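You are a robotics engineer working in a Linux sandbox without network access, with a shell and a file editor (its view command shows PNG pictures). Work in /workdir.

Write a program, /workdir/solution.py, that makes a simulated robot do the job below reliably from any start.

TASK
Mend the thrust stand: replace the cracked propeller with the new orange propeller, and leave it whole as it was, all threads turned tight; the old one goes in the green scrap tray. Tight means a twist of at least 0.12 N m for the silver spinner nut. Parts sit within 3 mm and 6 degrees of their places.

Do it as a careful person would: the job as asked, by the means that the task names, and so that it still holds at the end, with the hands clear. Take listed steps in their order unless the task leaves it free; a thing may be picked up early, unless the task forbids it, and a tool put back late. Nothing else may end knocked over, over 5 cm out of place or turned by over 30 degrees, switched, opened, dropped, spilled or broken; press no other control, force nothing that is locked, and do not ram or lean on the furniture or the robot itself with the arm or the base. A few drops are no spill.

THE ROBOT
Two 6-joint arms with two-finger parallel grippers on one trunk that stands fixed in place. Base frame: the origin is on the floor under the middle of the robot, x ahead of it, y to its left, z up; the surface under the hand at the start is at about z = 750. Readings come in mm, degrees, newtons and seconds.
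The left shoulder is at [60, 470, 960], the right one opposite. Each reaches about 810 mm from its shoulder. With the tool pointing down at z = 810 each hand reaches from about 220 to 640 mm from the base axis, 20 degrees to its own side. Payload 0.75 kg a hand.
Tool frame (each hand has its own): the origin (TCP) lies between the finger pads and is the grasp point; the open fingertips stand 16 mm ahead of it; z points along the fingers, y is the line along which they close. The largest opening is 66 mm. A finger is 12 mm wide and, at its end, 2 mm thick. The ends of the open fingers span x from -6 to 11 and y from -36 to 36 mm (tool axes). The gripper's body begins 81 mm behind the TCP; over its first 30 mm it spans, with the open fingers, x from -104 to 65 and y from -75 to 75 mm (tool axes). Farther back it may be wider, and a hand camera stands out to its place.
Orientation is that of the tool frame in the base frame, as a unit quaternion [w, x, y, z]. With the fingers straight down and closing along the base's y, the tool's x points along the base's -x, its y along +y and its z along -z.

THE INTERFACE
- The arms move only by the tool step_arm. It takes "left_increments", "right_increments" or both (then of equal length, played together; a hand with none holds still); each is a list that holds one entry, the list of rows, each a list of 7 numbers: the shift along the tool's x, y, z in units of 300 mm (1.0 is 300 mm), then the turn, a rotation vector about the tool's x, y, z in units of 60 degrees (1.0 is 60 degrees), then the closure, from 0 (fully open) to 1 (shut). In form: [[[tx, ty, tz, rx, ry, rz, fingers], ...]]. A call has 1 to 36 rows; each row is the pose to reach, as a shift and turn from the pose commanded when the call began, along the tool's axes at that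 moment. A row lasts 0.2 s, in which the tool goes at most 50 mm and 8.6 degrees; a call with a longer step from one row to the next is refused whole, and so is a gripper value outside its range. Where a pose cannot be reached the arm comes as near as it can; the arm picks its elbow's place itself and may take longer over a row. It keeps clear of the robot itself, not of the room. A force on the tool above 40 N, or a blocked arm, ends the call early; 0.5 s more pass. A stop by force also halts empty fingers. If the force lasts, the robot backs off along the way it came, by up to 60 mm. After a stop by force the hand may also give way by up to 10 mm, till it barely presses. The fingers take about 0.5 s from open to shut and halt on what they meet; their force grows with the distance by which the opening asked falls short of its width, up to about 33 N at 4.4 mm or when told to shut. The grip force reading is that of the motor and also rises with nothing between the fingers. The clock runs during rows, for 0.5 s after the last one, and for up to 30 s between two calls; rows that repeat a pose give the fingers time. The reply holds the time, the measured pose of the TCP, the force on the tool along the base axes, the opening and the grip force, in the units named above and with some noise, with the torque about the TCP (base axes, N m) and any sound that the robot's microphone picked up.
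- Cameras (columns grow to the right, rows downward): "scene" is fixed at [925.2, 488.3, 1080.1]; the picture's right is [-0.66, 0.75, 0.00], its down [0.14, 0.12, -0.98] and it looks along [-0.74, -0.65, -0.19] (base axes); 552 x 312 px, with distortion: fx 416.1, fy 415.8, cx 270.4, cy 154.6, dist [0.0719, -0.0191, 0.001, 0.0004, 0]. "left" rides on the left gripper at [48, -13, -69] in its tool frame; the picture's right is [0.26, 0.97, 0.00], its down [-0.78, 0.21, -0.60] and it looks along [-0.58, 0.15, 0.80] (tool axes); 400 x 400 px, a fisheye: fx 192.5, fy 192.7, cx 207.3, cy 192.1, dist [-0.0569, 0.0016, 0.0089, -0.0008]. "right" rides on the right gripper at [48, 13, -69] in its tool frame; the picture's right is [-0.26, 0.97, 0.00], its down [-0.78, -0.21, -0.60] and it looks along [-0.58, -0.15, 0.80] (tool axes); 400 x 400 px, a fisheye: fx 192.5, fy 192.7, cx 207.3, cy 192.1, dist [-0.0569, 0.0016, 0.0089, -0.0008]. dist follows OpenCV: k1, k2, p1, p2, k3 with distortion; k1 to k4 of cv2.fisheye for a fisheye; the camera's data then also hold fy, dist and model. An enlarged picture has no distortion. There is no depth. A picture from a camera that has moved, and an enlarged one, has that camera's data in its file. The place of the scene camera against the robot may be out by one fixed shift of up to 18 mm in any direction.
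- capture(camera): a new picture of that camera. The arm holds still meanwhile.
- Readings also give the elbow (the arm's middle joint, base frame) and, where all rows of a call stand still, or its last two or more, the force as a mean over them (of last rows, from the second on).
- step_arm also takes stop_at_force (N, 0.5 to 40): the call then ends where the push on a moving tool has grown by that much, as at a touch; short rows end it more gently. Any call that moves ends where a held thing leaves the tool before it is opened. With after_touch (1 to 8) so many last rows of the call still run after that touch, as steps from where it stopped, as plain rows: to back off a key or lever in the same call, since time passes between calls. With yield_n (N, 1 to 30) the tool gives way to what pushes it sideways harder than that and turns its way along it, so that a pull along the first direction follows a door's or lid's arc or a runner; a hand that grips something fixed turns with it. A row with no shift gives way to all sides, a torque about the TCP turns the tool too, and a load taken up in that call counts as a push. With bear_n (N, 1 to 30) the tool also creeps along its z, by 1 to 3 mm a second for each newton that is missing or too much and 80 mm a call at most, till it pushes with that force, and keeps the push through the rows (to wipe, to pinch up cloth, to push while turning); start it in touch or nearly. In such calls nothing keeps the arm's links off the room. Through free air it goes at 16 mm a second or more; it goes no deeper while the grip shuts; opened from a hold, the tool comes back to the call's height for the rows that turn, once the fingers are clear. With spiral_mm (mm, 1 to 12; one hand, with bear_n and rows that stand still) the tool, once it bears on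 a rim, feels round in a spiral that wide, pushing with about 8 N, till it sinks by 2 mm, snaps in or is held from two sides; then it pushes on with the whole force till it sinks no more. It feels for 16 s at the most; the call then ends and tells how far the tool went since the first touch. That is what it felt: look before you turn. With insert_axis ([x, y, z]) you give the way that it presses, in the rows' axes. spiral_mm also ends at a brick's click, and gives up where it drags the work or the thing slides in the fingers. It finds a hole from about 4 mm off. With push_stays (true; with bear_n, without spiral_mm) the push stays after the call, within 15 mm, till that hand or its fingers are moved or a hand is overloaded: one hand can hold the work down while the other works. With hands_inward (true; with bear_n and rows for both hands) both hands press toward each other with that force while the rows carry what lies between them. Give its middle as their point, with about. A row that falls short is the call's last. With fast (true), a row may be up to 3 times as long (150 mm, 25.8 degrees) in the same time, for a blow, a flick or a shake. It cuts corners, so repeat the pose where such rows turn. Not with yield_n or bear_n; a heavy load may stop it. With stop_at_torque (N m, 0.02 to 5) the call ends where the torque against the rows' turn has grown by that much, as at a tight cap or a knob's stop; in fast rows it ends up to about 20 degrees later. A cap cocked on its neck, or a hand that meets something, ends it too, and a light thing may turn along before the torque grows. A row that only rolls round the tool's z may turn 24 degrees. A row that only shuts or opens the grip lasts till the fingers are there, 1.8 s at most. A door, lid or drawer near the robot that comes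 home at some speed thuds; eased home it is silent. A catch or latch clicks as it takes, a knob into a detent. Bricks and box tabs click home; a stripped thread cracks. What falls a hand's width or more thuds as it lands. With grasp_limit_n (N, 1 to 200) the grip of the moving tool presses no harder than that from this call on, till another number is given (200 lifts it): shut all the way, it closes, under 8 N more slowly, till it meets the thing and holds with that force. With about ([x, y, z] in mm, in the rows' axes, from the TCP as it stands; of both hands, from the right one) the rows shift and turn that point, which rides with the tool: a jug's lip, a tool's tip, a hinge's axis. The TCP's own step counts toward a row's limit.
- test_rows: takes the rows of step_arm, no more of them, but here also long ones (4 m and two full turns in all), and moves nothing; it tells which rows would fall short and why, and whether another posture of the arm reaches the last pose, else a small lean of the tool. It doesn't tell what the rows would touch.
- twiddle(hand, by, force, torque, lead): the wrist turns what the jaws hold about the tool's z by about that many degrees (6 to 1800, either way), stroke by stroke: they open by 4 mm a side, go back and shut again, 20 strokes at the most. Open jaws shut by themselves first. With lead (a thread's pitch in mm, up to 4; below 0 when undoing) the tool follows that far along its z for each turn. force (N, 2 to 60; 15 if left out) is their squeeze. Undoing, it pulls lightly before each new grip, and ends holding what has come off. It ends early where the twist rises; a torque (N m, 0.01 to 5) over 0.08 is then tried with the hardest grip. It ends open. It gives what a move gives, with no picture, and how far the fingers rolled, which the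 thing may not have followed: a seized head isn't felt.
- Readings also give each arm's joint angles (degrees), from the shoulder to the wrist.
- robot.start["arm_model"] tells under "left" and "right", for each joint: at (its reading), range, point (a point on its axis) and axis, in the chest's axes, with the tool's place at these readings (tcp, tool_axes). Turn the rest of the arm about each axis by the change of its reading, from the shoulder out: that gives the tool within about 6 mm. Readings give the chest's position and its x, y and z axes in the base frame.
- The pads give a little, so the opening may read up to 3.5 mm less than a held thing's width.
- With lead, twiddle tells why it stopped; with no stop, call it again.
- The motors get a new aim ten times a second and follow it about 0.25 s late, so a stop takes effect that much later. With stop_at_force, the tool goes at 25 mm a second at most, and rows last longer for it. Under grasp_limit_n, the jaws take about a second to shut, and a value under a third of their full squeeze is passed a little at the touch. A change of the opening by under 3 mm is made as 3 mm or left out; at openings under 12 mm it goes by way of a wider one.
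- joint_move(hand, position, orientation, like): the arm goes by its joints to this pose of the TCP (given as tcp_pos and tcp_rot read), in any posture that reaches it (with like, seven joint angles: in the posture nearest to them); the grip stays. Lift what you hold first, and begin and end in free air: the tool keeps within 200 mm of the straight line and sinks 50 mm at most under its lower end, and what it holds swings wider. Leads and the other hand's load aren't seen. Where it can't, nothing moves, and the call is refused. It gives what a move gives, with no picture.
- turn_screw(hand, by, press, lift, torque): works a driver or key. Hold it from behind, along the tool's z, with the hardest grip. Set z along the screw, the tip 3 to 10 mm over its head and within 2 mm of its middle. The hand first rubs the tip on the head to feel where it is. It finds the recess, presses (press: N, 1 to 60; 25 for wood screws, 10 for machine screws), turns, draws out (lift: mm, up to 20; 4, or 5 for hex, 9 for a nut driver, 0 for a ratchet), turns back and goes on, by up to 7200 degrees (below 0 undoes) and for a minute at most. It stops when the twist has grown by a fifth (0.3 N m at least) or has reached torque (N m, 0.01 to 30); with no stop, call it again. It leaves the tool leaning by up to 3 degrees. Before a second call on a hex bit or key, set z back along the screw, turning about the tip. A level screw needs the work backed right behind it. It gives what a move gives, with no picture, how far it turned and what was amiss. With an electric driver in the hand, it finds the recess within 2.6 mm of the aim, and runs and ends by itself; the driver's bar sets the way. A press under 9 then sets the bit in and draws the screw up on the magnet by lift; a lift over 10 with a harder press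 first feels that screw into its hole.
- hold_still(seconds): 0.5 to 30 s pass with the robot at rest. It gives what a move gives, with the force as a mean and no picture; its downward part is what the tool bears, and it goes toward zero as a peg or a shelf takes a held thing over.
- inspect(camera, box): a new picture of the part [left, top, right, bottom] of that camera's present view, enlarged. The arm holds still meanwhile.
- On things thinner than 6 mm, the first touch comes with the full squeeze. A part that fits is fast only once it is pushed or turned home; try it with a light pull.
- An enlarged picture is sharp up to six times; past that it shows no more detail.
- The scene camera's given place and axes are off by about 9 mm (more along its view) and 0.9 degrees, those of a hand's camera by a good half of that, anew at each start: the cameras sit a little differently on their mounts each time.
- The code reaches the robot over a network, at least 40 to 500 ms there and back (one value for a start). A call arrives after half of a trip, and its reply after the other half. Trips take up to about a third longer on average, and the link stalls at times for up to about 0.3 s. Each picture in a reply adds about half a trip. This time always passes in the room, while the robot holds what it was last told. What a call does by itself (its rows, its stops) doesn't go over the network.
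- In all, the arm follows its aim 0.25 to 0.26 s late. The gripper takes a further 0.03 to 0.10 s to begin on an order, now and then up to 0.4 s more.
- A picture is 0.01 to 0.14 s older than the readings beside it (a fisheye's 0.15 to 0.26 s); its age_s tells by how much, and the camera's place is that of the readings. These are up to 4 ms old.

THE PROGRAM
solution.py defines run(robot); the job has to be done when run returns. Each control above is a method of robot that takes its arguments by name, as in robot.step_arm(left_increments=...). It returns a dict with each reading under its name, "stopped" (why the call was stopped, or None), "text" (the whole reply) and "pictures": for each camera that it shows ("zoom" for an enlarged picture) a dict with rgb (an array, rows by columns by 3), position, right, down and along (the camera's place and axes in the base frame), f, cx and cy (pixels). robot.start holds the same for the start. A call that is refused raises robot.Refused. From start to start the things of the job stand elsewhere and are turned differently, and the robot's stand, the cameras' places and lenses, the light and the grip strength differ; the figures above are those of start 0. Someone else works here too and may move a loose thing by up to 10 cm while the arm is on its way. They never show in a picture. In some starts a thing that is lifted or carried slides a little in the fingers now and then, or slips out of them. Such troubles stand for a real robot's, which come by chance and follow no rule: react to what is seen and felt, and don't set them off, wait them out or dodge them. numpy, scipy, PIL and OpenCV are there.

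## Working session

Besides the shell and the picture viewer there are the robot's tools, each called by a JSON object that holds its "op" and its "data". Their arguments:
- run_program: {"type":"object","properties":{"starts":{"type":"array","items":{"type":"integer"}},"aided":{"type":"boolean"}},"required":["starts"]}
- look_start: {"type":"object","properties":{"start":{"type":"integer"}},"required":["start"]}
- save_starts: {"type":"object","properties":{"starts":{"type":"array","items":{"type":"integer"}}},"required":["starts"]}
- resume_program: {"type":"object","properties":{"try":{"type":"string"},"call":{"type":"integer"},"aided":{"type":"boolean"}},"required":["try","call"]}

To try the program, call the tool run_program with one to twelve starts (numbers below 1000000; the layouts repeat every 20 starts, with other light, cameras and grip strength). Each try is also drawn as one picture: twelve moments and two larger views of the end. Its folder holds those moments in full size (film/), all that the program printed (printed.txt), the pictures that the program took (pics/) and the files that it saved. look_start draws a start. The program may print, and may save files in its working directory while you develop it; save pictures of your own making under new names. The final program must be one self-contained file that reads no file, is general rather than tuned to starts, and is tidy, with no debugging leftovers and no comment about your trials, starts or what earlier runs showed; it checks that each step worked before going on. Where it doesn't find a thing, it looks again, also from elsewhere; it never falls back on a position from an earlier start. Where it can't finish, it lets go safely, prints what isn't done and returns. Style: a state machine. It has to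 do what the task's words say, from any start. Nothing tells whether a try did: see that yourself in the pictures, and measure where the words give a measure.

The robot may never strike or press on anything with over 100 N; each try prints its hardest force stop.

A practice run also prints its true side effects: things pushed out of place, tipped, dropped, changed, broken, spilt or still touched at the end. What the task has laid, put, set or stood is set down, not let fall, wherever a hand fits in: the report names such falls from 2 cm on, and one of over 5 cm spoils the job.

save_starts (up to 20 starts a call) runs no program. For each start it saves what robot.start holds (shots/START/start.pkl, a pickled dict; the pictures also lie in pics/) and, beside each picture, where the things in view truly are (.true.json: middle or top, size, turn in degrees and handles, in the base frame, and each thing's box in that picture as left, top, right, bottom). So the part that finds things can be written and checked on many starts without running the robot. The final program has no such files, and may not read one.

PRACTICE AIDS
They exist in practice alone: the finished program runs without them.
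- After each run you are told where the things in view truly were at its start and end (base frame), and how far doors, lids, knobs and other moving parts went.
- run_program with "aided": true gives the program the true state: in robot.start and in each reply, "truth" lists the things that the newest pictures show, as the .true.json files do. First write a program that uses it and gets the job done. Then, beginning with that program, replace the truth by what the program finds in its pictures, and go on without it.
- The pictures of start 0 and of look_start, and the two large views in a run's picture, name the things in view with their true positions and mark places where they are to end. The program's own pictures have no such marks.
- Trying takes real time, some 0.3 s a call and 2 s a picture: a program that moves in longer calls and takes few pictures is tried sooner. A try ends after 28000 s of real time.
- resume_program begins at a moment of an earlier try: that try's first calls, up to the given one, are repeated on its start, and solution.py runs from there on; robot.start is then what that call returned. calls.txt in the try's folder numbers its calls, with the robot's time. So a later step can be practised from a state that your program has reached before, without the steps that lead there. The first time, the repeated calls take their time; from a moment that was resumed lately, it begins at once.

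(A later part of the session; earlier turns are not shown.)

```bash
cd /workdir && cat src/c_shapes.py src/c2_find.py src/d_arm.py
```

```text
# ---------------------------------------------------------------- the shapes of the things
# A part's frame lies in the middle of its underside. The stand's lies on the bench under
# the shaft, with the long side of its plate along y. A propeller's blades lie along its x.

BENCH_Z = 750.0
PLATE_HALF, PLATE_TOP = (55.0, 65.0), 19.6
SHAFT_RADIUS, SHAFT_TOP = 2.5, 111.0
SEAT = {"propeller": 85.0, "washer": 94.0, "nut": 103.0}
RADIUS = {"propeller": 9.0, "washer": 11.0, "nut": 11.6}
HEIGHT = {"propeller": 9.0, "washer": 9.0, "nut": 28.0}
BORE_RADIUS = 2.75
KNURL_FOOT, KNURL_TOP = 3.3, 14.1
DOME = np.array([(10.4, 14.1), (9.0, 20.0), (5.2, 25.4), (0.0, 28.0)])
BLADE_SPAN = 89.0
PEG_SEAT = 18.0
TRUNK_FRONT = 150.0
TRAY_HALF, TRAY_RIM, TRAY_FLOOR = (105.0, 45.0), 22.0, 4.0
TIP_Z, TIP_X, TIP_HALF = 16.0, 2.55, 5.0
BODIES = {"propeller": [(9, 0, 9)], "washer": [(11, 0, 9)],
          "nut": [(11.6, KNURL_FOOT, KNURL_TOP), (10, KNURL_TOP, 19), (8.3, 19, 23), (5.5, 23, 27)]}


def finger_corners(opening, side, rise):
    """The corners of a finger's silhouette, up to some mm above its tip."""
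    outer = np.array([TIP_X + TIP_HALF, side * (opening / 2 + 1.66), TIP_Z])
    front = np.array([TIP_X + TIP_HALF, side * opening / 2, TIP_Z])
    back = np.array([TIP_X - TIP_HALF, side * opening / 2, TIP_Z])
    return (outer + rise * np.array([0.196, side * 0.436, -1]), outer, front, back,
            back + rise * np.array([-0.341, side * 0.091, -1]))


def fingers_outline(opening):
    edges = []
    for side in (-1, 1):
        outer_end, outer, front, back, back_end = finger_corners(opening, side, 23)
        edges += [line(outer, outer_end, (1, side / 2, 0.5), DARK, 14),
                  line(back, back_end, (-1, -side, 0), DARK, 14),
                  line(back + X / 2, front - X / 2, (0, -side, 0.3), DARK, 8)]
    return np.vstack(edges)


def fingers_screen(mount, opening):
    """Tells which points in the camera's frame have a finger before or just beside them."""
    hulls = []
    for side in (-1, 1):
        corners = apply(inverse(mount), finger_corners(opening, side, 62))
        hulls.append(cv2.convexHull((corners[:, :2] / corners[:, 2:]).astype(np.float32))[:, 0])

    def screen(points):
        flat = points[:, :2] / np.maximum(points[:, 2:], 1e-3)
        hidden = np.zeros(len(points), bool)
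        for hull in hulls:
            inward = unit(np.roll(hull, -1, 0) - hull)[:, ::-1] * (-1, 1)
            hidden |= (((flat[:, None] - hull) * inward).sum(-1) > -0.008).all(1)
        return hidden
    return screen


def behind_part(eye, points, kind, margin=0.0):
    """Which points are hidden by a part; all is in the part's frame."""
    hidden = behind_drums(eye, points, [(r + margin, foot, top) for r, foot, top in BODIES[kind]])
    if kind == "propeller":
        sight = eye - points
        crossing = np.abs(points + sight * (4.5 - points[:, 2:]) / sight[:, 2:])
        width = np.interp(crossing[:, 0], (7, 10, 30, 50, 89, 93), (0, 5, 11, 12, 7, 0))
        hidden |= (crossing[:, 1] < width) & (points[:, 2] < 4)
    return hidden


def part_screen(pose, kind):
    """Tells which points are hidden by a part at this pose; all is in the camera's frame."""
    to_part = inverse(pose)
    return lambda points: behind_part(to_part[:3, 3], apply(to_part, points), kind, 0.8)


def plate_outline(eye, mirrors=0.0):
    return slab(eye, PLATE_HALF, 3.0, PLATE_TOP, 1.6, BLUISH, mirrors=mirrors)


def placed(pose, outline):
    """An outline carried into the frame in which its shape has this pose."""
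    rotation = pose[:3, :3].T
    return np.c_[apply(pose, outline[:, :3]), outline[:, 3:6] @ rotation, outline[:, 6:9] @ rotation, outline[:, 9:]]


def dome_outline(eye):
    """The silhouette of the nut's dome: it is that of the rings in its profile."""
    rings = np.vstack([circle(radius, z, ANY, 40) for radius, z in DOME[:-1]] + [circle(0.3, DOME[-1, 1], ANY, 4)])
    sight = turn(Z * heading(eye)) @ turn(Y * lean_of(unit(eye - KNURL_TOP * Z)))
    flat = apply(inverse(sight), rings[:, :3] - eye)
    corners = rings[cv2.convexHull((flat[:, :2] / flat[:, 2:]).astype(np.float32), returnPoints=False)[:, 0], :3]
    sides = np.roll(corners, -1, 0) - corners
    return np.vstack([line(corner, corner + side, corner - KNURL_TOP * Z, ANY, int(length(side) // 1.5) + 1)
                      for corner, side in zip(corners, sides)])


def nut_outline(eye):
    radius = RADIUS["nut"]
    knurl = np.vstack([drum(eye, radius, KNURL_FOOT, KNURL_TOP), arc(eye, radius, KNURL_TOP, True)])
    return np.vstack([knurl[~behind_drums(eye, knurl[:, :3], BODIES["nut"][1:])], dome_outline(eye)])


def ring_outline(eye, kind, tint):
    radius, height = RADIUS[kind], HEIGHT[kind]
    return np.vstack([drum(eye, radius, 0, height, tint), arc(eye, radius, height, True),
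                      circle(BORE_RADIUS, height, ANY, 16)])


def washer_outline(eye):
    return ring_outline(eye, "washer", ANY)


def hub_outline(eye):
    hub = ring_outline(eye, "propeller", ANY)
    return hub[(hub[:, 2] == HEIGHT["propeller"]) | (np.abs(hub[:, 1]) > 5)]


def tray_outline(eye):
    return slab(eye, TRAY_HALF, 0.0, TRAY_RIM, 0.5, GREEN, corner=6.0, mirrors=0.0)


OUTLINES = {"nut": nut_outline, "washer": washer_outline, "propeller": hub_outline}


def stand_shape(stack):
    """The stand's shape with these parts on its shaft (kind: pose in the stand's frame)."""
    motor = [(18.85, 47.6, 52.1), (13.8, 58.1, 80.5), (8.0, 80.5, 85.0), (SHAFT_RADIUS, 85.0, SHAFT_TOP)]

    def shape(eye):
        edges = [plate_outline(eye, 0.35), arc(eye, 18.85, 52.1, False, np.negative(BLUE)),
                 arc(eye, 18.85, 47.6, True, np.negative(BLUE)), drum(eye, 13.8, 58.1, 80.5, DARK),
                 drum(eye, 8.0, 81.0, 85.0, np.negative(DARK), 32),
                 flanks(eye, SHAFT_RADIUS, 95.0, SHAFT_TOP - 1), arc(eye, SHAFT_RADIUS, SHAFT_TOP - 1, False, ANY, 16)]
        edges += [placed(pose, OUTLINES[kind](apply(inverse(pose), eye))) for kind, pose in stack.items()
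                  if kind != "nut"]
        outline = np.vstack(edges)
        hidden = behind_drums(eye, outline[:, :3], motor)
        for kind, pose in stack.items():
            hidden |= behind_part(apply(inverse(pose), eye), apply(inverse(pose), outline[:, :3]), kind)
        return outline[~hidden]
    return shape


# ---------------------------------------------------------------- finding things from afar
# A picture is laid flat on the level of a thing's top and searched for its plan by colour.

def orangeness(red, green, blue):
    return ramp(red - green, 0.22, 0.4) * ramp(green - blue, 0.15, 0.35)


def greenness(red, green, blue):
    return ramp(green - np.maximum(red, blue), 0.1, 0.3)


def slatiness(red, green, blue):
    return ramp(blue - red, 0.17, 0.37) * ramp(blue - green, 0.05, 0.18)


def blueness(red, green, blue):
    return ramp(blue - red, 0.55, 0.9) * ramp(blue - green, 0.25, 0.5)


def roughness(red, green, blue):
    """Fine detail that runs every way, as on the nut but not at a shadow's edge."""
    fine = cv2.GaussianBlur(green, (0, 0), 0.8) - cv2.GaussianBlur(green, (0, 0), 2.0)
    slopes = np.gradient(fine)
    xx, xy, yy = (cv2.GaussianBlur(slopes[i] * slopes[j], (0, 0), 2.5) for i, j in ((0, 0), (0, 1), (1, 1)))
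    weakest = np.sqrt(np.maximum(xx + yy - np.hypot(xx - yy, 2 * xy), 0) / 2)
    return ramp(weakest / np.median(weakest[weakest > 0]), 2, 6)


def box_plan(half):
    return lambda x, y: np.maximum(np.abs(x) - half[0], np.abs(y) - half[1])


def disc_plan(radius):
    return lambda x, y: np.hypot(x, y) - radius


def blades_plan(x, y):
    return np.maximum(np.abs(y) - np.interp(np.abs(x), (0, 14, 45, 89), (9, 5, 9, 4)), np.abs(x) - BLADE_SPAN)


def square(radius, step):
    """The points of a level square, as rows by columns by 3."""
    steps = np.arange(-(radius // step), radius // step + 1) * step
    return np.stack(np.broadcast_arrays(steps[:, None], steps, 0.0), -1)


def lay_flat(view, points):
    """The picture's colours (as logarithms) at a square of points, and which of the points it shows."""
    local = apply(inverse(view.pose), points)
    colours = view.sample(cv2.GaussianBlur(view.rgb, (0, 0), 0.7), view.project(local))
    seen = view.shows(local.reshape(-1, 3)).reshape(points.shape[:2]) & (local[..., 2] > 0.42 * length(local))
    return np.moveaxis(np.log(colours + 8), -1, 0), seen


# For each kind of thing: its colour, its plan (how far a point lies outside it), its radius,
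# the height at which that plan lies, and the score from which a match counts.
LOOKS = {"stand": (slatiness, box_plan(PLATE_HALF), 85, PLATE_TOP, 0.1),
         "tray": (greenness, box_plan(TRAY_HALF), 115, 16, 0.3),
         "propeller": (orangeness, blades_plan, BLADE_SPAN, 4.5, 0.25),
         "washer": (blueness, disc_plan(11), 11, 7, 0.3),
         "nut": (roughness, disc_plan(12), 12, 12, 0.3)}


def match(view, kind, middle, radius, shunned=()):
    """The level pose, within radius of middle, in which a thing best fits the picture, and its score.

    shunned lists other things of the same colour, as (place, distance to keep from it).
    """
    colour, plan, size, height, needed = LOOKS[kind]
    step, band = (3.0, 14.0) if size > 20 else (1.0, 6.0)
    points = middle + square(radius + size, step)
    colours, seen = lay_flat(view, points + height * Z)
    image = (colour(*colours) * seen).astype(np.float32)
    allowed = length(points - middle) <= radius
    for place, distance in shunned:
        allowed &= length(points[..., :2] - place[:2]) > distance
    best = (None, needed)
    for yaw in np.arange(-90, 90, 3 if size > 20 else 180):
        outside = plan(*np.moveaxis(apply(turn(Z * -yaw), square(size + band, step)), -1, 0)[:2])
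        inner, outer = ramp(-outside, -step / 2, step / 2), (outside > step / 2) & (outside < band)
        kernel = (inner / inner.sum() - outer / outer.sum()).astype(np.float32)
        scores = cv2.filter2D(image, -1, kernel, borderType=cv2.BORDER_CONSTANT) * allowed
        if scores.max() > best[1]:
            best = (shift(*points.reshape(-1, 3)[scores.argmax()]) @ turn(Z * yaw), scores.max())
    note("match", kind, None if best[0] is None else untwist(best[0]), best[1])
    return best


def along_blades(view, pose):
    """A propeller's pose, turned about its hub onto the blades in the picture."""
    points = square(BLADE_SPAN, 1.0)
    x, y = points[..., 0], points[..., 1]
    for _ in range(3):
        colours, seen = lay_flat(view, apply(pose, points + 4.5 * Z))
        weights = orangeness(*colours) * (seen & seen[:, ::-1] & (np.abs(x) > 25) & (np.abs(y) < 0.2 * np.abs(x) + 12))
        pose = pose @ turn(Z * np.degrees((weights * x * y).sum() / max((weights * x * x).sum(), 1e5)))
    return pose


def clutter(view, point, radius=30):
    """The sharpest change of colour, per mm, on the bench round a point."""
    colours, seen = lay_flat(view, point + square(radius, 1.0))
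    slopes = length(np.stack(np.gradient(colours, axis=(1, 2)), -1)).max(0)
    seen = cv2.erode(seen.astype(np.uint8), np.ones((7, 7), np.uint8)) > 0
    return np.percentile(slopes[seen], 99) if seen.mean() > 0.3 else 0.0

# ---------------------------------------------------------------- an arm

DOWN = frame(np.diag([-1.0, 1.0, -1.0]))
FULL_OPENING = 66.0


class Chain:
    """An arm's kinematics, as its readings go."""

    def __init__(self, start, side):
        model = start["arm_model"][side]
        self.used = [i for i, axis in enumerate(model["axis"]) if any(axis)]
        chest = from_axes(start["chest axes"], start["chest position"])
        self.zero = np.array(model["at"])[self.used]
        self.limits = np.array(model["range"])[self.used]
        self.points = apply(chest, model["point"])[self.used]
        self.axes = unit(np.array(model["axis"])[self.used]) @ chest[:3, :3].T
        self.tool = chest @ from_axes(model["tool_axes"], model["tcp"])
        shoulder, elbow, _, wrist = self.points[1:5]
        self.shoulder = shoulder
        self.stretch = length(elbow - shoulder) + length(wrist - elbow)
        self.wrist = apply(inverse(self.tool), wrist)

    def forward(self, angles):
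        """The tool's pose, and how it shifts and turns for a degree at each joint."""
        turns = Rotation.from_rotvec(self.axes * (angles - self.zero)[:, None], degrees=True).as_matrix()
        pose, axes, points = np.eye(4), [], []
        for rotation, axis, point in zip(turns, self.axes, self.points):
            axes.append(pose[:3, :3] @ axis)
            points.append(apply(pose, point))
            pose = pose @ frame(rotation, point - rotation @ point)
        pose = pose @ self.tool
        return pose, np.c_[np.radians(np.cross(axes, pose[:3, 3] - points)), axes].T

    def solve(self, goal, angles):
        """The joint angles that come nearest to a pose."""
        scale = np.array([1, 1, 1, 10, 10, 10])
        for _ in range(60):
            pose, slope = self.forward(angles)
            slope, miss = slope * scale[:, None], difference(goal, pose) * scale
            step = np.linalg.solve(slope.T @ slope + 0.01 * np.eye(6), slope.T @ miss)
            before, angles = angles, np.clip(angles + step * min(1, 15 / max(np.abs(step).max(), 1e-9)),
                                             *self.limits.T)
            if np.abs(angles - before).max() < 1e-3:
                break
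        return angles


class Arm:
    """Moves one hand to true poses, and takes its pictures."""

    HALF_BAND = np.array([0.28, 0.8, 0.3, 0.2, 0.2, 0.3])
    ERROR_SIZE = np.array([0.6, 0.6, 0.6, 2.0, 2.0, 2.0, 5.0, 5.0, 5.0, 1.0])
    SHOULDER, WRIST = 1, [3, 4]

    def __init__(self, robot, side):
        self.robot, self.side = robot, side
        self.outward = 1 if side == "left" else -1
        self.chain = Chain(robot.start, side)
        self.read(robot.start)
        pitch_axis = self.chain.forward(self.angles)[1][3:, self.SHOULDER]
        droop = np.clip(np.degrees(np.cross(self.reading[:3, 2], -Z) @ pitch_axis), -2, 2)
        self.slack = np.c_[droop * np.array([0, 0.5, 0.5, 0, 0, 0]), self.HALF_BAND]
        self.doubt = [np.diag([0.2, 0.25 * half]) ** 2 for half in self.HALF_BAND]
        self.aim = self.command(np.zeros(6))
        self.closure = 1 - self.opening / FULL_OPENING
        self.mount = inverse(self.reading) @ View(robot.start["pictures"][side]).pose
        self.errors = np.zeros(10)
        self.held = None
        self.oriented = False

    # What the readings mean

    def read(self, reply):
        w, *xyz = reply[self.side + "_tcp_rot"]
        self.reading = frame(Rotation.from_quat([*xyz, w]).as_matrix(), reply[self.side + "_tcp_pos"])
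        self.angles = self.chain.solve(self.reading, np.array(reply[self.side + "_joint angles"])[self.chain.used])
        self.opening = reply[self.side + "_opening"]
        self.force = np.array(reply[self.side + "_force"])
        self.torque = reply[self.side + "_torque"] @ self.reading[:3, 2]
        return reply

    def corrected(self, reading, errors):
        """The true pose for a reading, if the joints and the arm's footing are off by these errors."""
        angles = self.chain.solve(reading, self.angles)
        bent = self.chain.forward(angles + errors[:6])[0] @ inverse(self.chain.forward(angles)[0]) @ reading
        return displaced(bent, np.r_[errors[6:9], 0, 0, errors[9]])

    @property
    def pose(self):
        return self.corrected(self.reading, self.errors)

    def turns_to(self, goal):
        """How far each joint has to turn to bring the tool to a true pose."""
        reading = goal
        for _ in range(4):
            reading = displaced(reading, difference(goal, self.corrected(reading, self.errors)))
        return self.chain.solve(reading, self.angles) - self.angles

    def learn_errors(self, camera):
        """Change the errors as little as will explain this true pose of the camera."""
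        for _ in range(3):
            miss, slope = jacobian(lambda e: difference(self.corrected(self.reading, e) @ self.mount, camera),
                                   self.errors)
            self.errors = self.errors - self.ERROR_SIZE * np.linalg.lstsq(slope * self.ERROR_SIZE, miss, rcond=None)[0]

    def reach_test(self):
        """A quick function that tells how much farther than a true pose the arm could reach."""
        wrist, chain = self.chain.wrist, self.chain
        shoulder = chain.shoulder + apply(self.pose, wrist) - apply(self.reading, wrist)
        return lambda goal: chain.stretch - length(apply(goal, wrist) - shoulder)

    # Pictures

    def place_view(self, picture):
        view = View(picture)
        view.pose = self.pose @ self.mount
        view.screens = [fingers_screen(self.mount, self.opening)]
        if self.held:
            view.screens.append(part_screen(inverse(self.mount) @ self.held.pose, self.held.kind))
        return view

    def look(self, points=None, margin=8):
        """A new picture: the whole view, or enlarged to just hold these points."""
        if points is None:
            return self.place_view(self.robot.capture(camera=self.side)["pictures"][self.side])
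        whole = View(self.robot.start["pictures"][self.side])
        pixels = whole.project(apply(inverse(self.pose @ self.mount), points))
        half = np.clip(np.ptp(pixels, axis=0).max() / 2 + margin, 34, 110)
        middle = np.clip((pixels.min(0) + pixels.max(0)) / 2, half + 1, whole.size - half - 1)
        box = [int(round(v)) for v in (*(middle - half), *(middle + half))]
        return self.place_view(self.robot.inspect(camera=self.side, box=box)["pictures"]["zoom"])

    def calibrate(self):
        """Find how the camera sits on the hand, from the open fingers in its picture."""
        outline = fingers_outline(self.opening)
        view = self.look(apply(self.pose, outline[:, :3] * (1, 0.8, 0) + TIP_Z * Z), 32)
        view.screens = []
        given = inverse(self.mount)
        rough = search(view, [shift(z=z) @ given for z in range(-14, 15, 2)], lambda eye: outline, 54, 3)
        pose, share, count = fit(view, rough, lambda eye: outline, (8, 8, 8, 0.3, 0.3, 0.3))
        note("calibrate", self.side, share, count, untwist(self.mount) - untwist(inverse(pose)))
        if share < 0.8 or count < 40:
            return False
        self.mount = inverse(pose)
        return True

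    # Motion
    # A joint only moves once its command leads it by its sag plus half its dead band.
    # These two, the joint's slack, are learnt whenever the hand moves freely.

    def command(self, turns, share=1.0):
        """The pose to command for a share of these turns of the joints. Joints that needn't turn rest mid-band."""
        sag, half_band = self.slack.T
        lead = sag + half_band * np.sign(turns) * ramp(np.abs(turns), 0.02, 0.06)
        return self.chain.forward(self.angles + share * turns + lead)[0]

    def learn_slack(self, turned):
        leads = self.chain.solve(self.aim, self.angles) - self.angles
        for slack, doubt, lead, turned_by in zip(self.slack, self.doubt, leads, turned):
            doubt[0, 0] += 0.02 ** 2 + (0.015 * length(turned[1:3])) ** 2
            if abs(turned_by) > 0.25 or abs(lead - slack[0]) > slack[1] + 0.05:
                row = np.array([1, np.sign(turned_by if abs(turned_by) > 0.25 else lead - slack[0])])
                gain = doubt @ row / (row @ doubt @ row + 0.15 ** 2)
                slack += gain * (lead - row @ slack)
                doubt -= np.outer(gain, row @ doubt)

    def play(self, aims, **options):
        """Send the commanded pose through these aims, one to a row. Tells why it stopped, if it did."""
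        steps = np.array([untwist(inverse(self.aim) @ aim) for aim in aims])
        steps[:, 5] = np.unwrap(steps[:, 5], period=360)
        rows = [[*(step / (300, 300, 300, 60, 60, 60)).tolist(), float(self.closure)] for step in steps]
        reply = self.read(self.robot.step_arm(**{self.side + "_increments": [rows]}, **options))
        self.aim = self.command(np.zeros(6)) if reply["stopped"] or "out of reach" in reply["text"] else aims[-1]
        return reply["stopped"]

    def steer(self, turns, pace=30.0, free=True):
        """Take up the slack, and go straight to where these turns of the joints lead, by pace mm a row."""
        before, begin, end = self.angles, self.command(turns, 0), self.command(turns)
        way = difference(end, begin)
        count = int(max(length(way[:3]) / pace, length(way[3:]) / 7.5)) + 1
        aims = [displaced(begin, way * k / count) for k in range(count + 1)] + [end]
        for first in range(0, len(aims), 36):
            stopped = self.play(aims[first:first + 36])
            if stopped:
                raise Mishap(f"the {self.side} arm was stopped: {stopped}")
        if free:
            self.learn_slack(self.angles - before)

    def move(self, goal, pace=30.0):
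        self.steer(self.turns_to(goal), pace)

    def relax(self):
        """Stop pushing on what the hand touches."""
        self.steer(np.zeros(6), free=False)

    def miss(self, goal):
        """The way from the fingertips to where they would be at this pose."""
        return difference(goal @ shift(z=TIP_Z), self.pose @ shift(z=TIP_Z))

    def tip_slope(self):
        """How the fingertips shift for a degree at each joint."""
        pose, slope = self.chain.forward(self.angles)
        return slope[:3] + np.radians(np.cross(slope[3:].T, TIP_Z * pose[:3, 2])).T

    def settle(self, goal, sideways=0.7, upright=1.0, hover=0.0):
        """Bring the fingertips to their place, or to where the shoulder alone will lower them onto it.

        Each joint that moves adds to the scatter, so the last corrections are left to shoulder and wrist.
        """
        for _ in range(25):
            miss, slope, turns = self.miss(goal), self.tip_slope(), np.zeros(6)
            joints = [self.SHOULDER, *self.WRIST]
            turns[joints] = np.linalg.solve(slope[:, joints], miss[:3])
            aside, high = length(slope[:, self.WRIST] @ turns[self.WRIST]), -miss[2] - hover
            note("  settle", miss, aside, high)
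            if aside > 3.5 or abs(high) > 6 or length(miss[3:]) > 1.6:
                self.move(shift(z=hover) @ goal, 10.0)
            elif aside > sideways or abs(high) > upright:
                turns[self.SHOULDER] = -high / slope[2, self.SHOULDER] * (abs(high) > upright)
                turns[self.WRIST] *= aside > sideways
                self.steer(turns)
            else:
                return
        raise Mishap(f"the {self.side} hand does not come to rest in its place")

    def slide(self, rise, step=2.5, force=8.0, swing=False):
        """Go up or down in small steps: straight, or by a swing of the shoulder. Tells whether nothing was met."""
        start, sign, asked, gone = self.pose, np.sign(rise), 0.0, 0.0
        while gone < abs(rise) - step / 2:
            asked += step
            if swing:
                turns = np.eye(6)[self.SHOULDER] * sign * (asked - gone) / self.tip_slope()[2, self.SHOULDER]
            else:
                turns = self.turns_to(shift(z=sign * asked) @ start)
            self.steer(turns, free=False)
            gone = -sign * self.miss(start)[2]
            note("  slide", asked, gone, self.miss(start)[:2], self.force)
            if asked - gone > (3.5 if -sign * self.force[2] > force else 14):
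                self.relax()
                return False
        return True

    def roll_room(self, sign):
        """How far the wrist can still roll that way about the tool's z."""
        sense = np.sign(self.chain.axes[-1] @ self.chain.tool[:3, 2])
        return self.chain.limits[-1, 1] - 10 - sign * sense * self.angles[-1]

    def roll(self, by, advance=0.0, pace=22.0, **options):
        """Roll about the tool's z and advance along it, by pace degrees a row. Tells why it stopped, if it did."""
        count = int(abs(by) / pace) + 1
        shares = [*(np.arange(1, count + 1) / count), 1]
        return self.play([self.aim @ twist(np.array([0, 0, advance, 0, 0, by]) * s) for s in shares], **options)

    def set_fingers(self, opening, **options):
        self.closure = float(np.clip(1 - opening / FULL_OPENING, 0, 1))
        self.play([self.command(np.zeros(6))] * 3, **options)
```

```bash
cd /workdir && cat src/e_bench.py src/dev.py
```

```text
# ---------------------------------------------------------------- what is where

class Part:
    """A part, its place (stand, peg, bench, tray or hand) and its pose.

    On the stand and in a hand the pose is in their frame, elsewhere in the base frame.
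    """

    def __init__(self, name, kind, place, pose):
        self.name, self.kind, self.place, self.pose = name, kind, place, pose


def level(pose, z):
    """The upright pose at this height that has the same place and heading."""
    return shift(pose[0, 3], pose[1, 3], z) @ turn(Z * heading(pose[:3, 0]))


def box_corners(pose, half, top):
    return apply(pose, [(x * half[0], y * half[1], z) for x in (-1, 1) for y in (-1, 1) for z in (0, top)])


def distances(pose):
    """A pose in the camera's frame, and the same somewhat nearer and farther."""
    return [shift(*pose[:3, 3] * share) @ pose for share in (-0.08, -0.04, 0, 0.04, 0.08)]


class Bench:
    """Keeps track of the things by the hand cameras."""

    def __init__(self):
        self.stand = self.tray = self.peg = None
        self.nut = Part("spinner nut", "nut", "stand", shift(z=SEAT["nut"]))
        self.washer = Part("thrust washer", "washer", "stand", shift(z=SEAT["washer"]))
        self.old = Part("cracked propeller", "propeller", "stand", None)
        self.new = Part("new propeller", "propeller", "peg", None)
        self.parts = (self.nut, self.washer, self.old, self.new)
        self.cluttered = []

    def pose_of(self, part):
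        return self.stand @ part.pose if part.place == "stand" else part.pose

    def obstacles(self, but=None):
        """The things that a hand has to keep clear of, as boxes (pose, half sizes, height)."""
        boxes = [(self.stand, PLATE_HALF, PLATE_TOP), (self.stand, (20, 50), 82), (self.stand, (12, 12), 135),
                 (shift(z=BENCH_Z), (TRUNK_FRONT, 900), 150)]
        boxes += [(pose, half, top) for pose, half, top in ((self.tray, TRAY_HALF, TRAY_RIM), (self.peg, (35, 25), 27))
                  if pose is not None and (but is None or but.place == "bench" or but.kind != "propeller")]
        for part in self.parts:
            if part is not but and part.place != "hand" and part.pose is not None:
                half = (BLADE_SPAN, 11) if part.kind == "propeller" else (12, 12)
                boxes.append((self.pose_of(part), half, HEIGHT[part.kind]))
        return boxes + [(shift(*point), (15, 15), 30) for point in self.cluttered]

    def see_stand(self, arm):
        """Fit the stand to a picture. Its tilt and height correct the arm; the rest places the stand."""
        shape = stand_shape({part.kind: part.pose for part in self.parts if part.place == "stand"})
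        points = np.vstack([box_corners(self.stand, PLATE_HALF, PLATE_TOP), apply(self.stand, [Z * 130])])
        for roughly in (False, True) if arm.oriented else (True,):
            view = arm.look(points, 25 if roughly else 8)
            expected = inverse(view.pose) @ self.stand
            if roughly:
                poses = [pose @ turn(Z * yaw) for pose in distances(expected) for yaw in (-6, -3, 0, 3, 6)]
                pose = search(view, poses, plate_outline, 60, 3)
                pose = fit(view, pose, plate_outline, (10, 10, 10, 5, 5, 5), (8, 6, 4, 3))[0]
                tilts = [shift(z=PLATE_TOP) @ turn((*tilt, 0)) @ shift(z=-PLATE_TOP) for tilt in grid(4, 0.4)]
                pose = pick(view, pose, tilts, shape, 1.5)
                pose, share, count = fit(view, pose, shape, (10, 10, 10, 5, 5, 5), (4, 3, 2, 2))
            else:
                pose = search(view, [expected @ turn(Z * yaw) for yaw in (-3, 0, 3)], shape, 24, 2)
                pose, share, count = fit(view, pose, shape, (10, 10, 3, 1, 1, 5), (6, 4, 3, 2, 2))
            seen = view.pose @ pose
            stand = level(seen @ shift(z=SHAFT_TOP), BENCH_Z)
            note("see_stand", arm.side, roughly, share, count, "tilt", turn_of(seen)[:2], "z", seen[2, 3], "moved",
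                 difference(stand, self.stand)[[0, 1, 5]])
            if share > 0.6 and count > 50 and lean_of(seen[:3, 2]) < (3 if arm.oriented else 10):
                arm.learn_errors(stand @ inverse(pose))
                self.stand, arm.oriented = stand, True
                return True
        return False

    def see_tray(self, arm):
        view = arm.look()
        rough = match(view, "tray", self.tray[:3, 3], 130)[0]
        if rough is None:
            return False
        pose, share, count = fit(view, inverse(view.pose) @ rough, tray_outline, (10, 10, 4, 1, 1, 4), (5, 4, 3, 2))
        note("see_tray", share, count, untwist(view.pose @ pose))
        if share < 0.6 or count < 30:
            return False
        self.tray = level(view.pose @ pose, BENCH_Z)
        return True

    def fit_part(self, view, part, pose, radius, leeway):
        """A part's pose (base frame), fitted within radius mm of this one; None if it isn't there."""
        expected, shape = inverse(view.pose) @ pose, OUTLINES[part.kind]
        pixels = radius * view.focal[0] / length(expected[:3, 3])
        rough = search(view, distances(expected), shape, max(pixels, 8), max(pixels / 20, 2))
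        fitted, share, count = fit(view, rough, shape, leeway, (8, 6, 4, 3, 3))
        note("fit_part", part.name, part.place, share, count, untwist(inverse(expected) @ fitted))
        return view.pose @ fitted if share > 0.5 and count > 25 else None

    def see_part(self, arm, part, radius=15):
        """Fit a part that stands near its known place. Off the stand, its height corrects the arm."""
        pose = self.pose_of(part)
        view = arm.look(box_corners(pose, (10 + radius, 10 + radius), HEIGHT[part.kind]), 2)
        seen = self.fit_part(view, part, pose, radius, (10, 10, 5, 0.5, 0.5, 0.01))
        if seen is None:
            return None
        if part.kind == "propeller":
            seen = along_blades(arm.look(), seen)
        if part.place != "stand":
            arm.learn_errors(shift(z=pose[2, 3] - seen[2, 3]) @ view.pose)
            part.pose = level(seen, pose[2, 3])
        return seen

    def see_held(self, arm):
        """Fit the part in the fingers."""
        part = arm.held
        if abs(arm.opening - 2 * RADIUS[part.kind] + 1.5) > 4:
            return False
        view = arm.look(box_corners(arm.pose @ part.pose, (14, 14), HEIGHT[part.kind]), 2)
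        view.screens = view.screens[:1]
        seen = self.fit_part(view, part, arm.pose @ part.pose, 6, (5, 5, 5, 2, 2, 0.01))
        if seen is None:
            return False
        if part.kind == "propeller":
            whole = arm.look()
            whole.screens = whole.screens[:1]
            seen = along_blades(whole, seen)
        part.pose = inverse(arm.pose) @ seen
        note("held", part.pose[:3, 3], "axis", part.pose[:3, 2], "x", part.pose[:3, 0])
        return True


# ---------------------------------------------------------------- how to hold a hand

TRAVEL_Z = BENCH_Z + 150
PART_OPENING = 44.0
LEANS = (0, 5, 10, 15, 20, 25, 30, 35, 40)
HAND = np.array([corner for side in (-1, 1) for rise in (0, 20, 45, 70)
                 for corner in (finger_corners(PART_OPENING, side, rise)[k] for k in (0, 4))]
                + [(x, y, -81) for x in np.linspace(-104, 65, 7) for y in np.linspace(-75, 75, 7)]
                + [(x, y, -52) for x in (30, 70) for y in (-35, 0, 35)])


def pointing(bearing, lean):
    """Fingers down, with the camera's side of the hand toward a bearing and the hand leaning that way."""
    return turn(Z * (bearing - 180)) @ DOWN @ turn(Y * -lean)


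def grasp(kind, bearing, lean=0):
    """The hand's pose in a part's frame when the ends of its fingers hold the part; the nut lies on the roll axis."""
    height, off_axis = (7.0, 0.0) if kind == "nut" else (4.8, TIP_X)
    return shift(z=height + 4 * np.sin(np.radians(abs(lean)))) @ pointing(bearing, lean) @ shift(-off_axis, 0, 3 - TIP_Z)


def shoulder_bearing(arm, point):
    return heading(arm.chain.shoulder - point)


def clearance(points, boxes):
    nearest = np.inf
    for pose, half, top in boxes:
        local = apply(inverse(pose), points)
        outside = np.c_[np.abs(local[:, :2]) - half, local[:, 2] - top]
        nearest = min(nearest, length(np.maximum(outside, 0)).min())
    return nearest


def best_grasp(arm, kind, pose, bearings, lean, boxes=(), headroom=40):
    """The cost and the bearing (in the part's frame) of the best way for an arm to hold a part at a pose."""
    spare, choices = arm.reach_test(), [(np.inf, None)]
    for bearing in bearings:
        hand = pose @ grasp(kind, bearing, lean)
        roll = abs(wrapped(heading(pose[:3, 0]) + bearing - shoulder_bearing(arm, pose[:3, 3])))
        reach = spare(shift(z=headroom) @ hand)
        room = clearance(apply(hand, HAND), boxes) if roll < 100 and reach > 6 else 0
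        if room > 2:
            choices.append((roll / 10 + max(20 - reach, 0) + 2 * max(25 - room, 0), bearing))
    return min(choices, key=lambda choice: choice[0])


def within_reach(arm, pose):
    """The pose, drawn toward the shoulder as far as the arm needs."""
    spare, toward = arm.reach_test(), turn(Z * shoulder_bearing(arm, pose[:3, 3]))[:3, 0]
    while spare(pose) < 4:
        pose = shift(*toward) @ pose
    return pose


def viewpoint(arm, point, distance):
    """The most upright pose in which the hand's camera is that far over a point, clear of the fingers."""
    spare, bearing = arm.reach_test(), shoulder_bearing(arm, point)
    for lean in LEANS:
        pose = shift(*point) @ pointing(bearing, lean) @ shift(*(-arm.mount[:3, 3] - distance * Z + 0.1 * distance * X))
        if spare(pose) > 10:
            break
    return within_reach(arm, pose)


# ---- development only
import pickle as _pickle, traceback as _tb
_OUT=[]
def note(*a):
    _OUT.append(' '.join(np.array2string(x,precision=2,suppress_small=True,max_line_width=250) if isinstance(x,np.ndarray) else '%.2f'%x if isinstance(x,(float,np.floating)) else str(x) for x in a))
_SHORT={'new orange propeller':'new','blue thrust washer':'washer','silver spinner nut':'nut','cracked propeller':'old','thrust stand':'stand','propeller peg':'peg','green scrap tray':'tray'}
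class _Rec:
    def __init__(s,r):
        s._r=r; s.start=r.start; s.Refused=r.Refused; s.calls=[]; s.old={}; s._t(r.start)
    def _t(s,rep):
        tr={_SHORT[t['name']]:(*[int(c) for c in t['centre']],int(t['yaw']),t['tilt']) for t in rep.get('truth') or [] if 'centre' in t and t['name'] in _SHORT}
        ch={k:v for k,v in tr.items() if s.old.get(k)!=v}; s.old.update(tr)
        if ch: note('    T#%d'%len(s.calls),*[f'{k}:{v}' for k,v in ch.items()])
    def __getattr__(s,n):
        def f(**k):
            try: rep=getattr(s._r,n)(**k)
            except s.Refused as e:
                s.calls.append((n,k,('refused',str(e)))); note('REFUSED',n,str(e)); raise
            s.calls.append((n,k,rep)); s._t(rep)
            extra=[l for l in rep['text'].split('\n') if not any(w in l.split(':')[0] for w in ('time_s','mean force','_tcp_','_force','_torque','_opening','_joint angles','_elbow','joints allow','chest ','times; it has','taken','truth'))]
            if n=='step_arm' and (extra or rep.get('stopped')):
                h='left' if 'left_increments' in k else 'right'
                note('!#%d'%len(s.calls),rep.get('stopped'),extra,rep.get(h+'_tcp_pos'),'F',rep.get(h+'_force'),'open',rep.get(h+'_opening'))
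            if rep.get('pictures') and n!='step_arm': note('    #%d'%len(s.calls),n,k.get('camera'))
            return rep
        return f
_main=run
def run(robot):
    r=_Rec(robot)
    try: _main(r)
    except Exception:
        note(_tb.format_exc()); print(_tb.format_exc()[-300:])
    finally:
        _pickle.dump((r.start,r.calls),open('log.pkl','wb')); open('notes.txt','w').write('\n'.join(_OUT)+'\n')
```

```bash
cd /workdir && cat src/f_job.py tools.py
```

```text
# ---------------------------------------------------------------- the job

PITCH = 0.8
THREAD_LENGTH = 5.0
ALL_ROUND = np.arange(0, 360, 15)
ALONG_BLADES = (0, 180)
BESIDE_BLADES = (-30, -15, 0, 15, 30, 150, 165, 180, 195, 210)


class Job:
    """The state machine. Each state is a method that gives the name of the next."""

    def __init__(self, robot):
        self.robot = robot
        self.arms = [Arm(robot, side) for side in ("left", "right")]
        self.bench = Bench()
        self.blades = None

    # Going about

    def rest(self, arm):
        self.go(arm, shift(300, 380 * arm.outward, TRAVEL_Z + 70) @ DOWN)

    def go(self, arm, goal):
        """Up, across and down to a pose."""
        if min(arm.roll_room(-1), arm.roll_room(1)) < 60:
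            arm.move(within_reach(arm, shift(z=max(TRAVEL_Z + TIP_Z - arm.pose[2, 3], 0)) @ arm.pose))
            arm.roll((arm.roll_room(1) - arm.roll_room(-1)) / 2)
        way = difference(goal, arm.pose)
        above = [within_reach(arm, shift(z=max(TRAVEL_Z + TIP_Z - pose[2, 3], 0)) @ pose) for pose in (arm.pose, goal)]
        for pose in (above if length(way[:2]) > 30 or length(way[3:]) > 20 else []):
            if min(length(difference(pose, end)) for end in (arm.pose, goal)) > 5:
                arm.move(pose)
        arm.move(goal)

    def travel(self, arm, goal):
        """Go to a pose, with the other arm out of the way."""
        other = self.arms[arm is self.arms[0]]
        if other.pose[1, 3] * other.outward < 330:
            self.rest(other)
        self.go(arm, goal)

    def nearest_arm(self, point):
        return min(self.arms, key=lambda arm: length(arm.chain.shoulder - point))

    def seek(self, name, point, finder, distance=260):
        """Look over a point, and then round it, till finder(view) gives a pose; look again from right above that."""
        for offset in ((0, 0), (0, 110), (0, -110), (100, 0), (-60, 0), (60, 220), (60, -220)):
            target = np.array([point[0] + offset[0], point[1] + offset[1], BENCH_Z])
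            for _ in range(2):
                arm = next((arm for arm in self.arms if arm.held), self.nearest_arm(target))
                self.travel(arm, viewpoint(arm, target, distance))
                found = finder(arm.look())
                if found is None:
                    break
                if length(found[:2, 3] - target[:2]) < 60:
                    return found
                target[:2] = found[:2, 3]
        raise Mishap(f"the {name} is not to be seen")

    def orient(self, arm):
        """Look down on the stand, to find it afresh and to correct the arm."""
        bench = self.bench
        for distance in (250, 210, 290):
            self.travel(arm, viewpoint(arm, apply(bench.stand, Z * PLATE_TOP), distance))
            rough = match(arm.look(), "stand", bench.stand[:3, 3], 140)[0]
            if rough is not None:
                bench.stand = rough @ turn(Z * 180 * (rough[:3, 0] @ bench.stand[:3, 0] < 0))
                if bench.see_stand(arm) and bench.see_stand(arm):
                    return
        raise Mishap("the stand is not to be seen")

    def watch_stand(self, arm):
        if not self.bench.see_stand(arm):
            raise Mishap("the stand is not where it was")

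    def find_part(self, part):
        """Find a loose part afresh."""
        bench = self.bench
        shunned = [(bench.stand[:3, 3], 60)]
        if part.kind == "propeller":
            other = bench.new if part is bench.old else bench.old
            shunned.append((bench.pose_of(other)[:3, 3], 50))
        part.pose = self.seek(part.name, part.pose[:3, 3], lambda view: match(
            view, part.kind, part.pose[:3, 3], 200, shunned)[0], 220)

    # Choosing

    def bearings(self, part, on_stand):
        if part.kind == "propeller":
            return ALONG_BLADES
        return np.add(BESIDE_BLADES, heading(self.blades[:3, 0])) if on_stand else ALL_ROUND

    def plan(self, part, goals, to_stand):
        """The arm, the lean, and the bearings at both ends, that best take a part to one of the goals."""
        bench, choices = self.bench, []
        boxes, from_stand = bench.obstacles(part), part.place == "stand"
        for arm in self.arms:
            for lean in LEANS:
                cost, bearing = best_grasp(arm, part.kind, bench.pose_of(part), self.bearings(part, from_stand), lean,
                                           () if from_stand else boxes)
                for goal, extra in goals if np.isfinite(cost) else ():
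                    ends = [bearing] if part.kind == "propeller" else self.bearings(part, to_stand)
                    end_cost, end = best_grasp(arm, part.kind, goal, ends, lean, () if to_stand else boxes)
                    if end is not None:
                        choices.append((cost + end_cost + extra + 1.5 * lean, arm, lean, bearing,
                                        goal @ turn(Z * (end - bearing))))
                if choices and min(choice[0] for choice in choices) < 1.5 * (lean + 5):
                    break
        if not choices:
            raise Mishap(f"no hand can move the {part.name}")
        cost, arm, lean, bearing, goal = min(choices, key=lambda choice: choice[0])
        note("PLAN", part.name, arm.side, "cost", cost, "lean", lean, "bearing", bearing, "goal", untwist(goal))
        return arm, grasp(part.kind, bearing, lean), goal

    def free_spots(self, part):
        """Places on the bench beside the stand, each with a cost."""
        boxes, spots = self.bench.obstacles(part), []
        for x, y in grid(140, 20):
            spot = self.bench.stand @ shift(x, y)
            room = clearance(spot[None, :3, 3], boxes)
            if room > 40 and abs(x) >= 100 and abs(x) <= 120 and np.hypot(x, y) < 165:
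                spots.append((spot, 0.1 * np.hypot(x, y) + 0.5 * max(55 - room, 0)))
        return spots

    # Handling a part

    def take(self, arm, part, hold):
        """Grip a part with the hand at this pose in its frame, and lift it clear."""
        bench, on_stand = self.bench, part.place == "stand"
        arm.set_fingers(PART_OPENING)
        for height in (45, 0):
            goal = shift(z=height) @ bench.pose_of(part) @ hold
            if height:
                self.travel(arm, within_reach(arm, goal))
            else:
                arm.move(goal, pace=12.0)
            if on_stand:
                self.watch_stand(arm)
            elif bench.see_part(arm, part, 20 if height else 6) is None:
                raise Mishap(f"the {part.name} is not where it was")
        arm.settle(bench.pose_of(part) @ hold)
        arm.set_fingers(0)
        arm.relax()
        was = part.place, part.pose
        arm.held, part.place, part.pose = part, "hand", inverse(arm.pose) @ bench.pose_of(part)
        rise = BENCH_Z + SHAFT_TOP - (arm.pose @ part.pose)[2, 3] + 5 if on_stand else 14
        if not (bench.see_held(arm) and (note("on stand?", untwist(inverse(bench.stand) @ arm.pose @ part.pose)) or arm.slide(rise, 3.0, 12.0))):
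            arm.held, (part.place, part.pose) = None, was
            arm.set_fingers(PART_OPENING)
            return False
        return True

    def check_held(self, arm):
        if not self.bench.see_held(arm):
            raise Mishap(f"the {arm.held.name} is not in the fingers")

    def let_go(self, arm, place, pose):
        part = arm.held
        arm.set_fingers(PART_OPENING)
        arm.held, part.place, part.pose = None, place, pose

    def put_down(self, arm, place, goal):
        """Lower the held part till it bears on the bench or the tray's floor, and let go."""
        part = arm.held
        hand = goal @ inverse(part.pose)
        for height in (25, 9):
            arm.move(shift(z=height) @ hand, pace=20.0)
        if arm.slide(-22) or arm.miss(hand)[2] < -6:
            raise Mishap(f"the {part.name} does not come down on the {place}")
        self.let_go(arm, place, level(arm.pose @ part.pose, goal[2, 3]))
        arm.move(shift(z=35) @ arm.pose, pace=12.0)
        if self.bench.see_part(arm, part, 10) is None:
            raise Mishap(f"the {part.name} does not stand where it was put")

    def park(self, part):
        arm, hold, goal = self.plan(part, self.free_spots(part), False)
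        if not self.take(arm, part, hold):
            return False
        self.travel(arm, within_reach(arm, shift(z=110) @ goal @ inverse(part.pose)))
        self.check_held(arm)
        note("clutter", clutter(arm.look(box_corners(goal, (30, 30), 0), 2), goal[:3, 3]))
        self.put_down(arm, "bench", goal)
        return True

    def mount(self, part, seat):
        """Put a part over the shaft and lower it to a height on the stand."""
        bench = self.bench
        self.find_part(part)
        goals = [(bench.stand @ shift(z=seat) @ turn(Z * yaw), 0) for yaw in (
            heading(self.blades[:3, 0]) + np.array(ALONG_BLADES) if part.kind == "propeller" else [0])]
        arm, hold, goal = self.plan(part, goals, True)
        yaw = heading((inverse(bench.stand) @ goal)[:3, 0])
        if not self.take(arm, part, hold):
            raise Mishap(f"the {part.name} could not be lifted")

        def above_tip(gap, offset=(0, 0)):
            return bench.stand @ shift(*offset, SHAFT_TOP + gap) @ turn(Z * yaw) @ inverse(part.pose)

        def depth():
            return SHAFT_TOP - (inverse(bench.stand) @ arm.pose @ part.pose)[2, 3]

        self.travel(arm, within_reach(arm, above_tip(38)))
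        self.watch_stand(arm)
        for offset in ((0, 0), (0, 0), (0.8, 0), (-0.8, 0), (0, 0.8), (0, -0.8)):
            self.check_held(arm)
            arm.move(above_tip(5), pace=10.0)
            self.watch_stand(arm)
            arm.settle(above_tip(0, offset), 0.35, 1.5, hover=4.0)
            arm.slide(depth() - 6, 2.0, swing=True)
            note("MOUNT", part.name, offset, "depth", depth(), untwist(inverse(bench.stand) @ arm.pose @ part.pose))
            if depth() > 1.8:
                break
            arm.slide(6, 3.0)
        else:
            raise Mishap(f"the {part.name} does not go over the shaft")
        arm.slide(seat - SHAFT_TOP + depth() - 6)
        note("SEAT", seat, untwist(inverse(bench.stand) @ arm.pose @ part.pose))
        self.let_go(arm, "stand", shift(z=seat) @ turn(Z * yaw))
        self.watch_stand(arm)
        seen = bench.see_part(arm, part, 5)
        note("SEATED", None if seen is None else untwist(inverse(bench.stand) @ seen))
        return arm

    def stroke(self, arm, sign, pace=22.0, **options):
        """Wind the wrist back, grip the nut and turn it as far as the wrist goes."""
        bench, nut = self.bench, self.bench.nut
        arm.roll(-sign * arm.roll_room(-sign))
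        self.watch_stand(arm)
        bearing = heading((inverse(bench.stand) @ arm.pose)[:3, 0])
        arm.settle(bench.stand @ shift(z=nut.pose[2, 3]) @ grasp("nut", bearing))
        arm.set_fingers(0)
        room, by = arm.roll_room(sign), 0
        stopped = arm.roll(sign * room, sign * room / 360 * PITCH, pace, **options)
        by = room - arm.roll_room(sign)
        note("STROKE", sign, by, stopped, "torque", arm.torque, arm.opening)
        arm.set_fingers(PART_OPENING)
        z = np.clip(nut.pose[2, 3] - sign * by / 360 * PITCH, SEAT["nut"], SEAT["nut"] + THREAD_LENGTH)
        nut.pose = shift(z=z)
        seen = bench.see_part(arm, nut, 5)
        note("nut seen", z, None if seen is None else untwist(inverse(bench.stand) @ seen))
        return by, stopped

    def straddle_nut(self):
        """Bring the open fingers of the nearer arm down on both sides of the nut."""
        bench = self.bench
        arm = self.nearest_arm(bench.stand[:3, 3])
        arm.set_fingers(PART_OPENING)
        hold = grasp("nut", shoulder_bearing(arm, bench.stand[:3, 3]) - heading(bench.stand[:3, 0]))
        self.travel(arm, within_reach(arm, bench.stand @ shift(z=bench.nut.pose[2, 3] + 36) @ hold))
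        self.watch_stand(arm)
        arm.move(bench.stand @ shift(z=bench.nut.pose[2, 3]) @ hold, pace=12.0)
        return arm

    # The states

    def survey(self):
        bench = self.bench
        for arm in self.arms:
            if not arm.calibrate():
                note("CALIBRATION FAILED")
        middle = np.array([400, 0, BENCH_Z])

        def stand_in(view):
            choices, shunned = [(None, 0)], []
            for _ in range(2):
                blades = match(view, "propeller", middle + Z * SEAT["propeller"], 300, shunned)[0]
                if blades is not None:
                    choices.append(match(view, "stand", level(blades, BENCH_Z)[:3, 3], 25))
                    shunned.append((blades[:3, 3], 70))
            return max(choices, key=lambda choice: choice[1] * (choice[0] is not None))[0]

        bench.stand = self.seek("stand", middle, stand_in, 330)
        arm = self.nearest_arm(bench.stand[:3, 3])
        blades = self.seek("cracked propeller", bench.stand[:3, 3], lambda view: match(
            view, "propeller", apply(bench.stand, Z * SEAT["propeller"]), 30)[0])
        bench.old.pose = shift(z=SEAT["propeller"]) @ turn(Z * (heading(blades[:3, 0]) - heading(bench.stand[:3, 0])))
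        self.orient(arm)
        bench.old.pose = self.blades = inverse(bench.stand) @ along_blades(arm.look(), bench.pose_of(bench.old))
        note("BLADES", untwist(self.blades))
        self.orient(self.arms[arm is self.arms[0]])
        middle = bench.stand[:3, 3]
        bench.tray = self.seek("tray", middle, lambda view: match(view, "tray", middle, 400)[0])
        bench.new.pose = self.seek("new propeller", middle, lambda view: match(
            view, "propeller", middle + Z * PEG_SEAT, 400, [(middle, 100)])[0])
        bench.peg = level(bench.new.pose, BENCH_Z)
        return "unscrew"

    def unscrew(self):
        arm = self.straddle_nut()
        turned = 0
        while turned < 360 * (THREAD_LENGTH / PITCH + 0.8):
            turned += self.stroke(arm, -1)[0]
        arm.roll(arm.roll_room(1) / 2)
        return "park_nut"

    def park_nut(self):
        return "park_washer" if self.park(self.bench.nut) else "unscrew"

    def park_washer(self):
        if not self.park(self.bench.washer):
            raise Mishap("the washer does not come off")
        return "scrap"

    def scrap(self):
        bench, part = self.bench, self.bench.old

        def goals():
            return [(bench.tray @ shift(z=TRAY_FLOOR) @ turn(Z * yaw), 0) for yaw in ALONG_BLADES]
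        arm, hold, goal = self.plan(part, goals(), False)
        if not self.take(arm, part, hold):
            raise Mishap("the old propeller does not come off")
        self.travel(arm, within_reach(arm, shift(z=130) @ goal @ inverse(part.pose)))
        self.check_held(arm)
        if not bench.see_tray(arm):
            raise Mishap("the tray is not to be seen")
        goal = max((g for g, _ in goals()), key=lambda g: g[:3, 0] @ goal[:3, 0])
        self.put_down(arm, "tray", goal)
        return "fit_propeller"

    def fit_propeller(self):
        self.mount(self.bench.new, SEAT["propeller"])
        return "fit_washer"

    def fit_washer(self):
        self.mount(self.bench.washer, SEAT["washer"])
        return "fit_nut"

    def fit_nut(self):
        self.mount(self.bench.nut, SEAT["nut"] + THREAD_LENGTH)
        return "tighten"

    def tighten(self):
        arm = self.straddle_nut()
        for k in range(10):
            by, stopped = self.stroke(arm, 1, 10.0, stop_at_torque=0.2)
            self.robot.inspect(camera="scene", box=self.box())
            if stopped and by < 250 and k > 4:
                break
        return "clear"

    def box(self):
        u, v = View(self.robot.start["pictures"]["scene"]).pixels(apply(self.bench.stand, Z * 105))
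        u, v = np.clip(u, 47, 505), np.clip(v, 27, 285)
        return [int(a) for a in (u - 46, v - 26, u + 46, v + 26)]

    def clear(self):
        for arm in self.arms:
            self.rest(arm)
        return None


def run(robot):
    job = Job(robot)
    state = "survey"
    while state:
        note("=====", state)
        state = getattr(job, state)()
import pickle, numpy as np, cv2, importlib, sys, glob
import solution as S
from solution import *
np.set_printoptions(precision=2,suppress=True,linewidth=220)
class End(Exception): pass
class Replay:
    class Refused(Exception): pass
    def __init__(s,run,upto=None):
        s.start,s.calls=pickle.load(open(f'runs/{run}/log.pkl','rb')); s.i=0; s.upto=upto
    def __getattr__(s,n):
        def f(**k):
            if s.i>=len(s.calls) or (s.upto and s.i>=s.upto): raise End()
            m,kk,rep=s.calls[s.i]
            if m!=n: raise End(f'diverged at {s.i+1}: {n} for {m}')
            s.i+=1
            if isinstance(rep,tuple): raise s.Refused(rep[1])
            return rep
        return f
def overlay(view,pose,shape,sc=2,col=(0,255,0),im=None,edges=True):
    if im is None: im=cv2.resize(view.rgb.astype(np.uint8),None,fx=sc,fy=sc,interpolation=cv2.INTER_CUBIC)
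    o=visible_outline(view,pose,shape)
    if len(o)==0: return im
    u=view.project(apply(pose,o[:,:3])); q,n,w=find_edges(view,pose,o,2); ok=(length(q-u)<1)&(w>0)
    for p,k in zip(u,ok): cv2.circle(im,tuple(int(round(a*16)) for a in (p+.5)*sc-.5),20,col if k or not edges else (255,0,0),-1,cv2.LINE_AA,4)
    return im
def sheet(ims,out,cols=3,labels=None):
    h=max(i.shape[0] for i in ims); w=max(i.shape[1] for i in ims); cols=min(cols,len(ims))
    W=np.zeros((h*((len(ims)+cols-1)//cols),w*cols,3),np.uint8)
    for k,i in enumerate(ims):
        i=i.copy()
        if labels: cv2.putText(i,str(labels[k]),(3,14),0,.45,(255,255,0),1,cv2.LINE_AA)
        W[k//cols*h:k//cols*h+i.shape[0],k%cols*w:k%cols*w+i.shape[1]]=i
    cv2.imwrite(out,W[...,::-1])
FITS=[]
def record_fits():
    f0=S.fit
    def f(view,pose,shape,*a,**k):
        r=f0(view,pose,shape,*a,**k); FITS.append((view,pose,shape,r,CUR[0].i if CUR else 0,list(view.screens))); return r
    S.fit=f
CUR=[]
def replay(run,upto=None):
    r=Replay(run,upto); CUR[:]=[r]; S._OUT.clear()
    try: S._main(S._Rec(r))
    except End as e: S._OUT.append(str(e))
    return r
```

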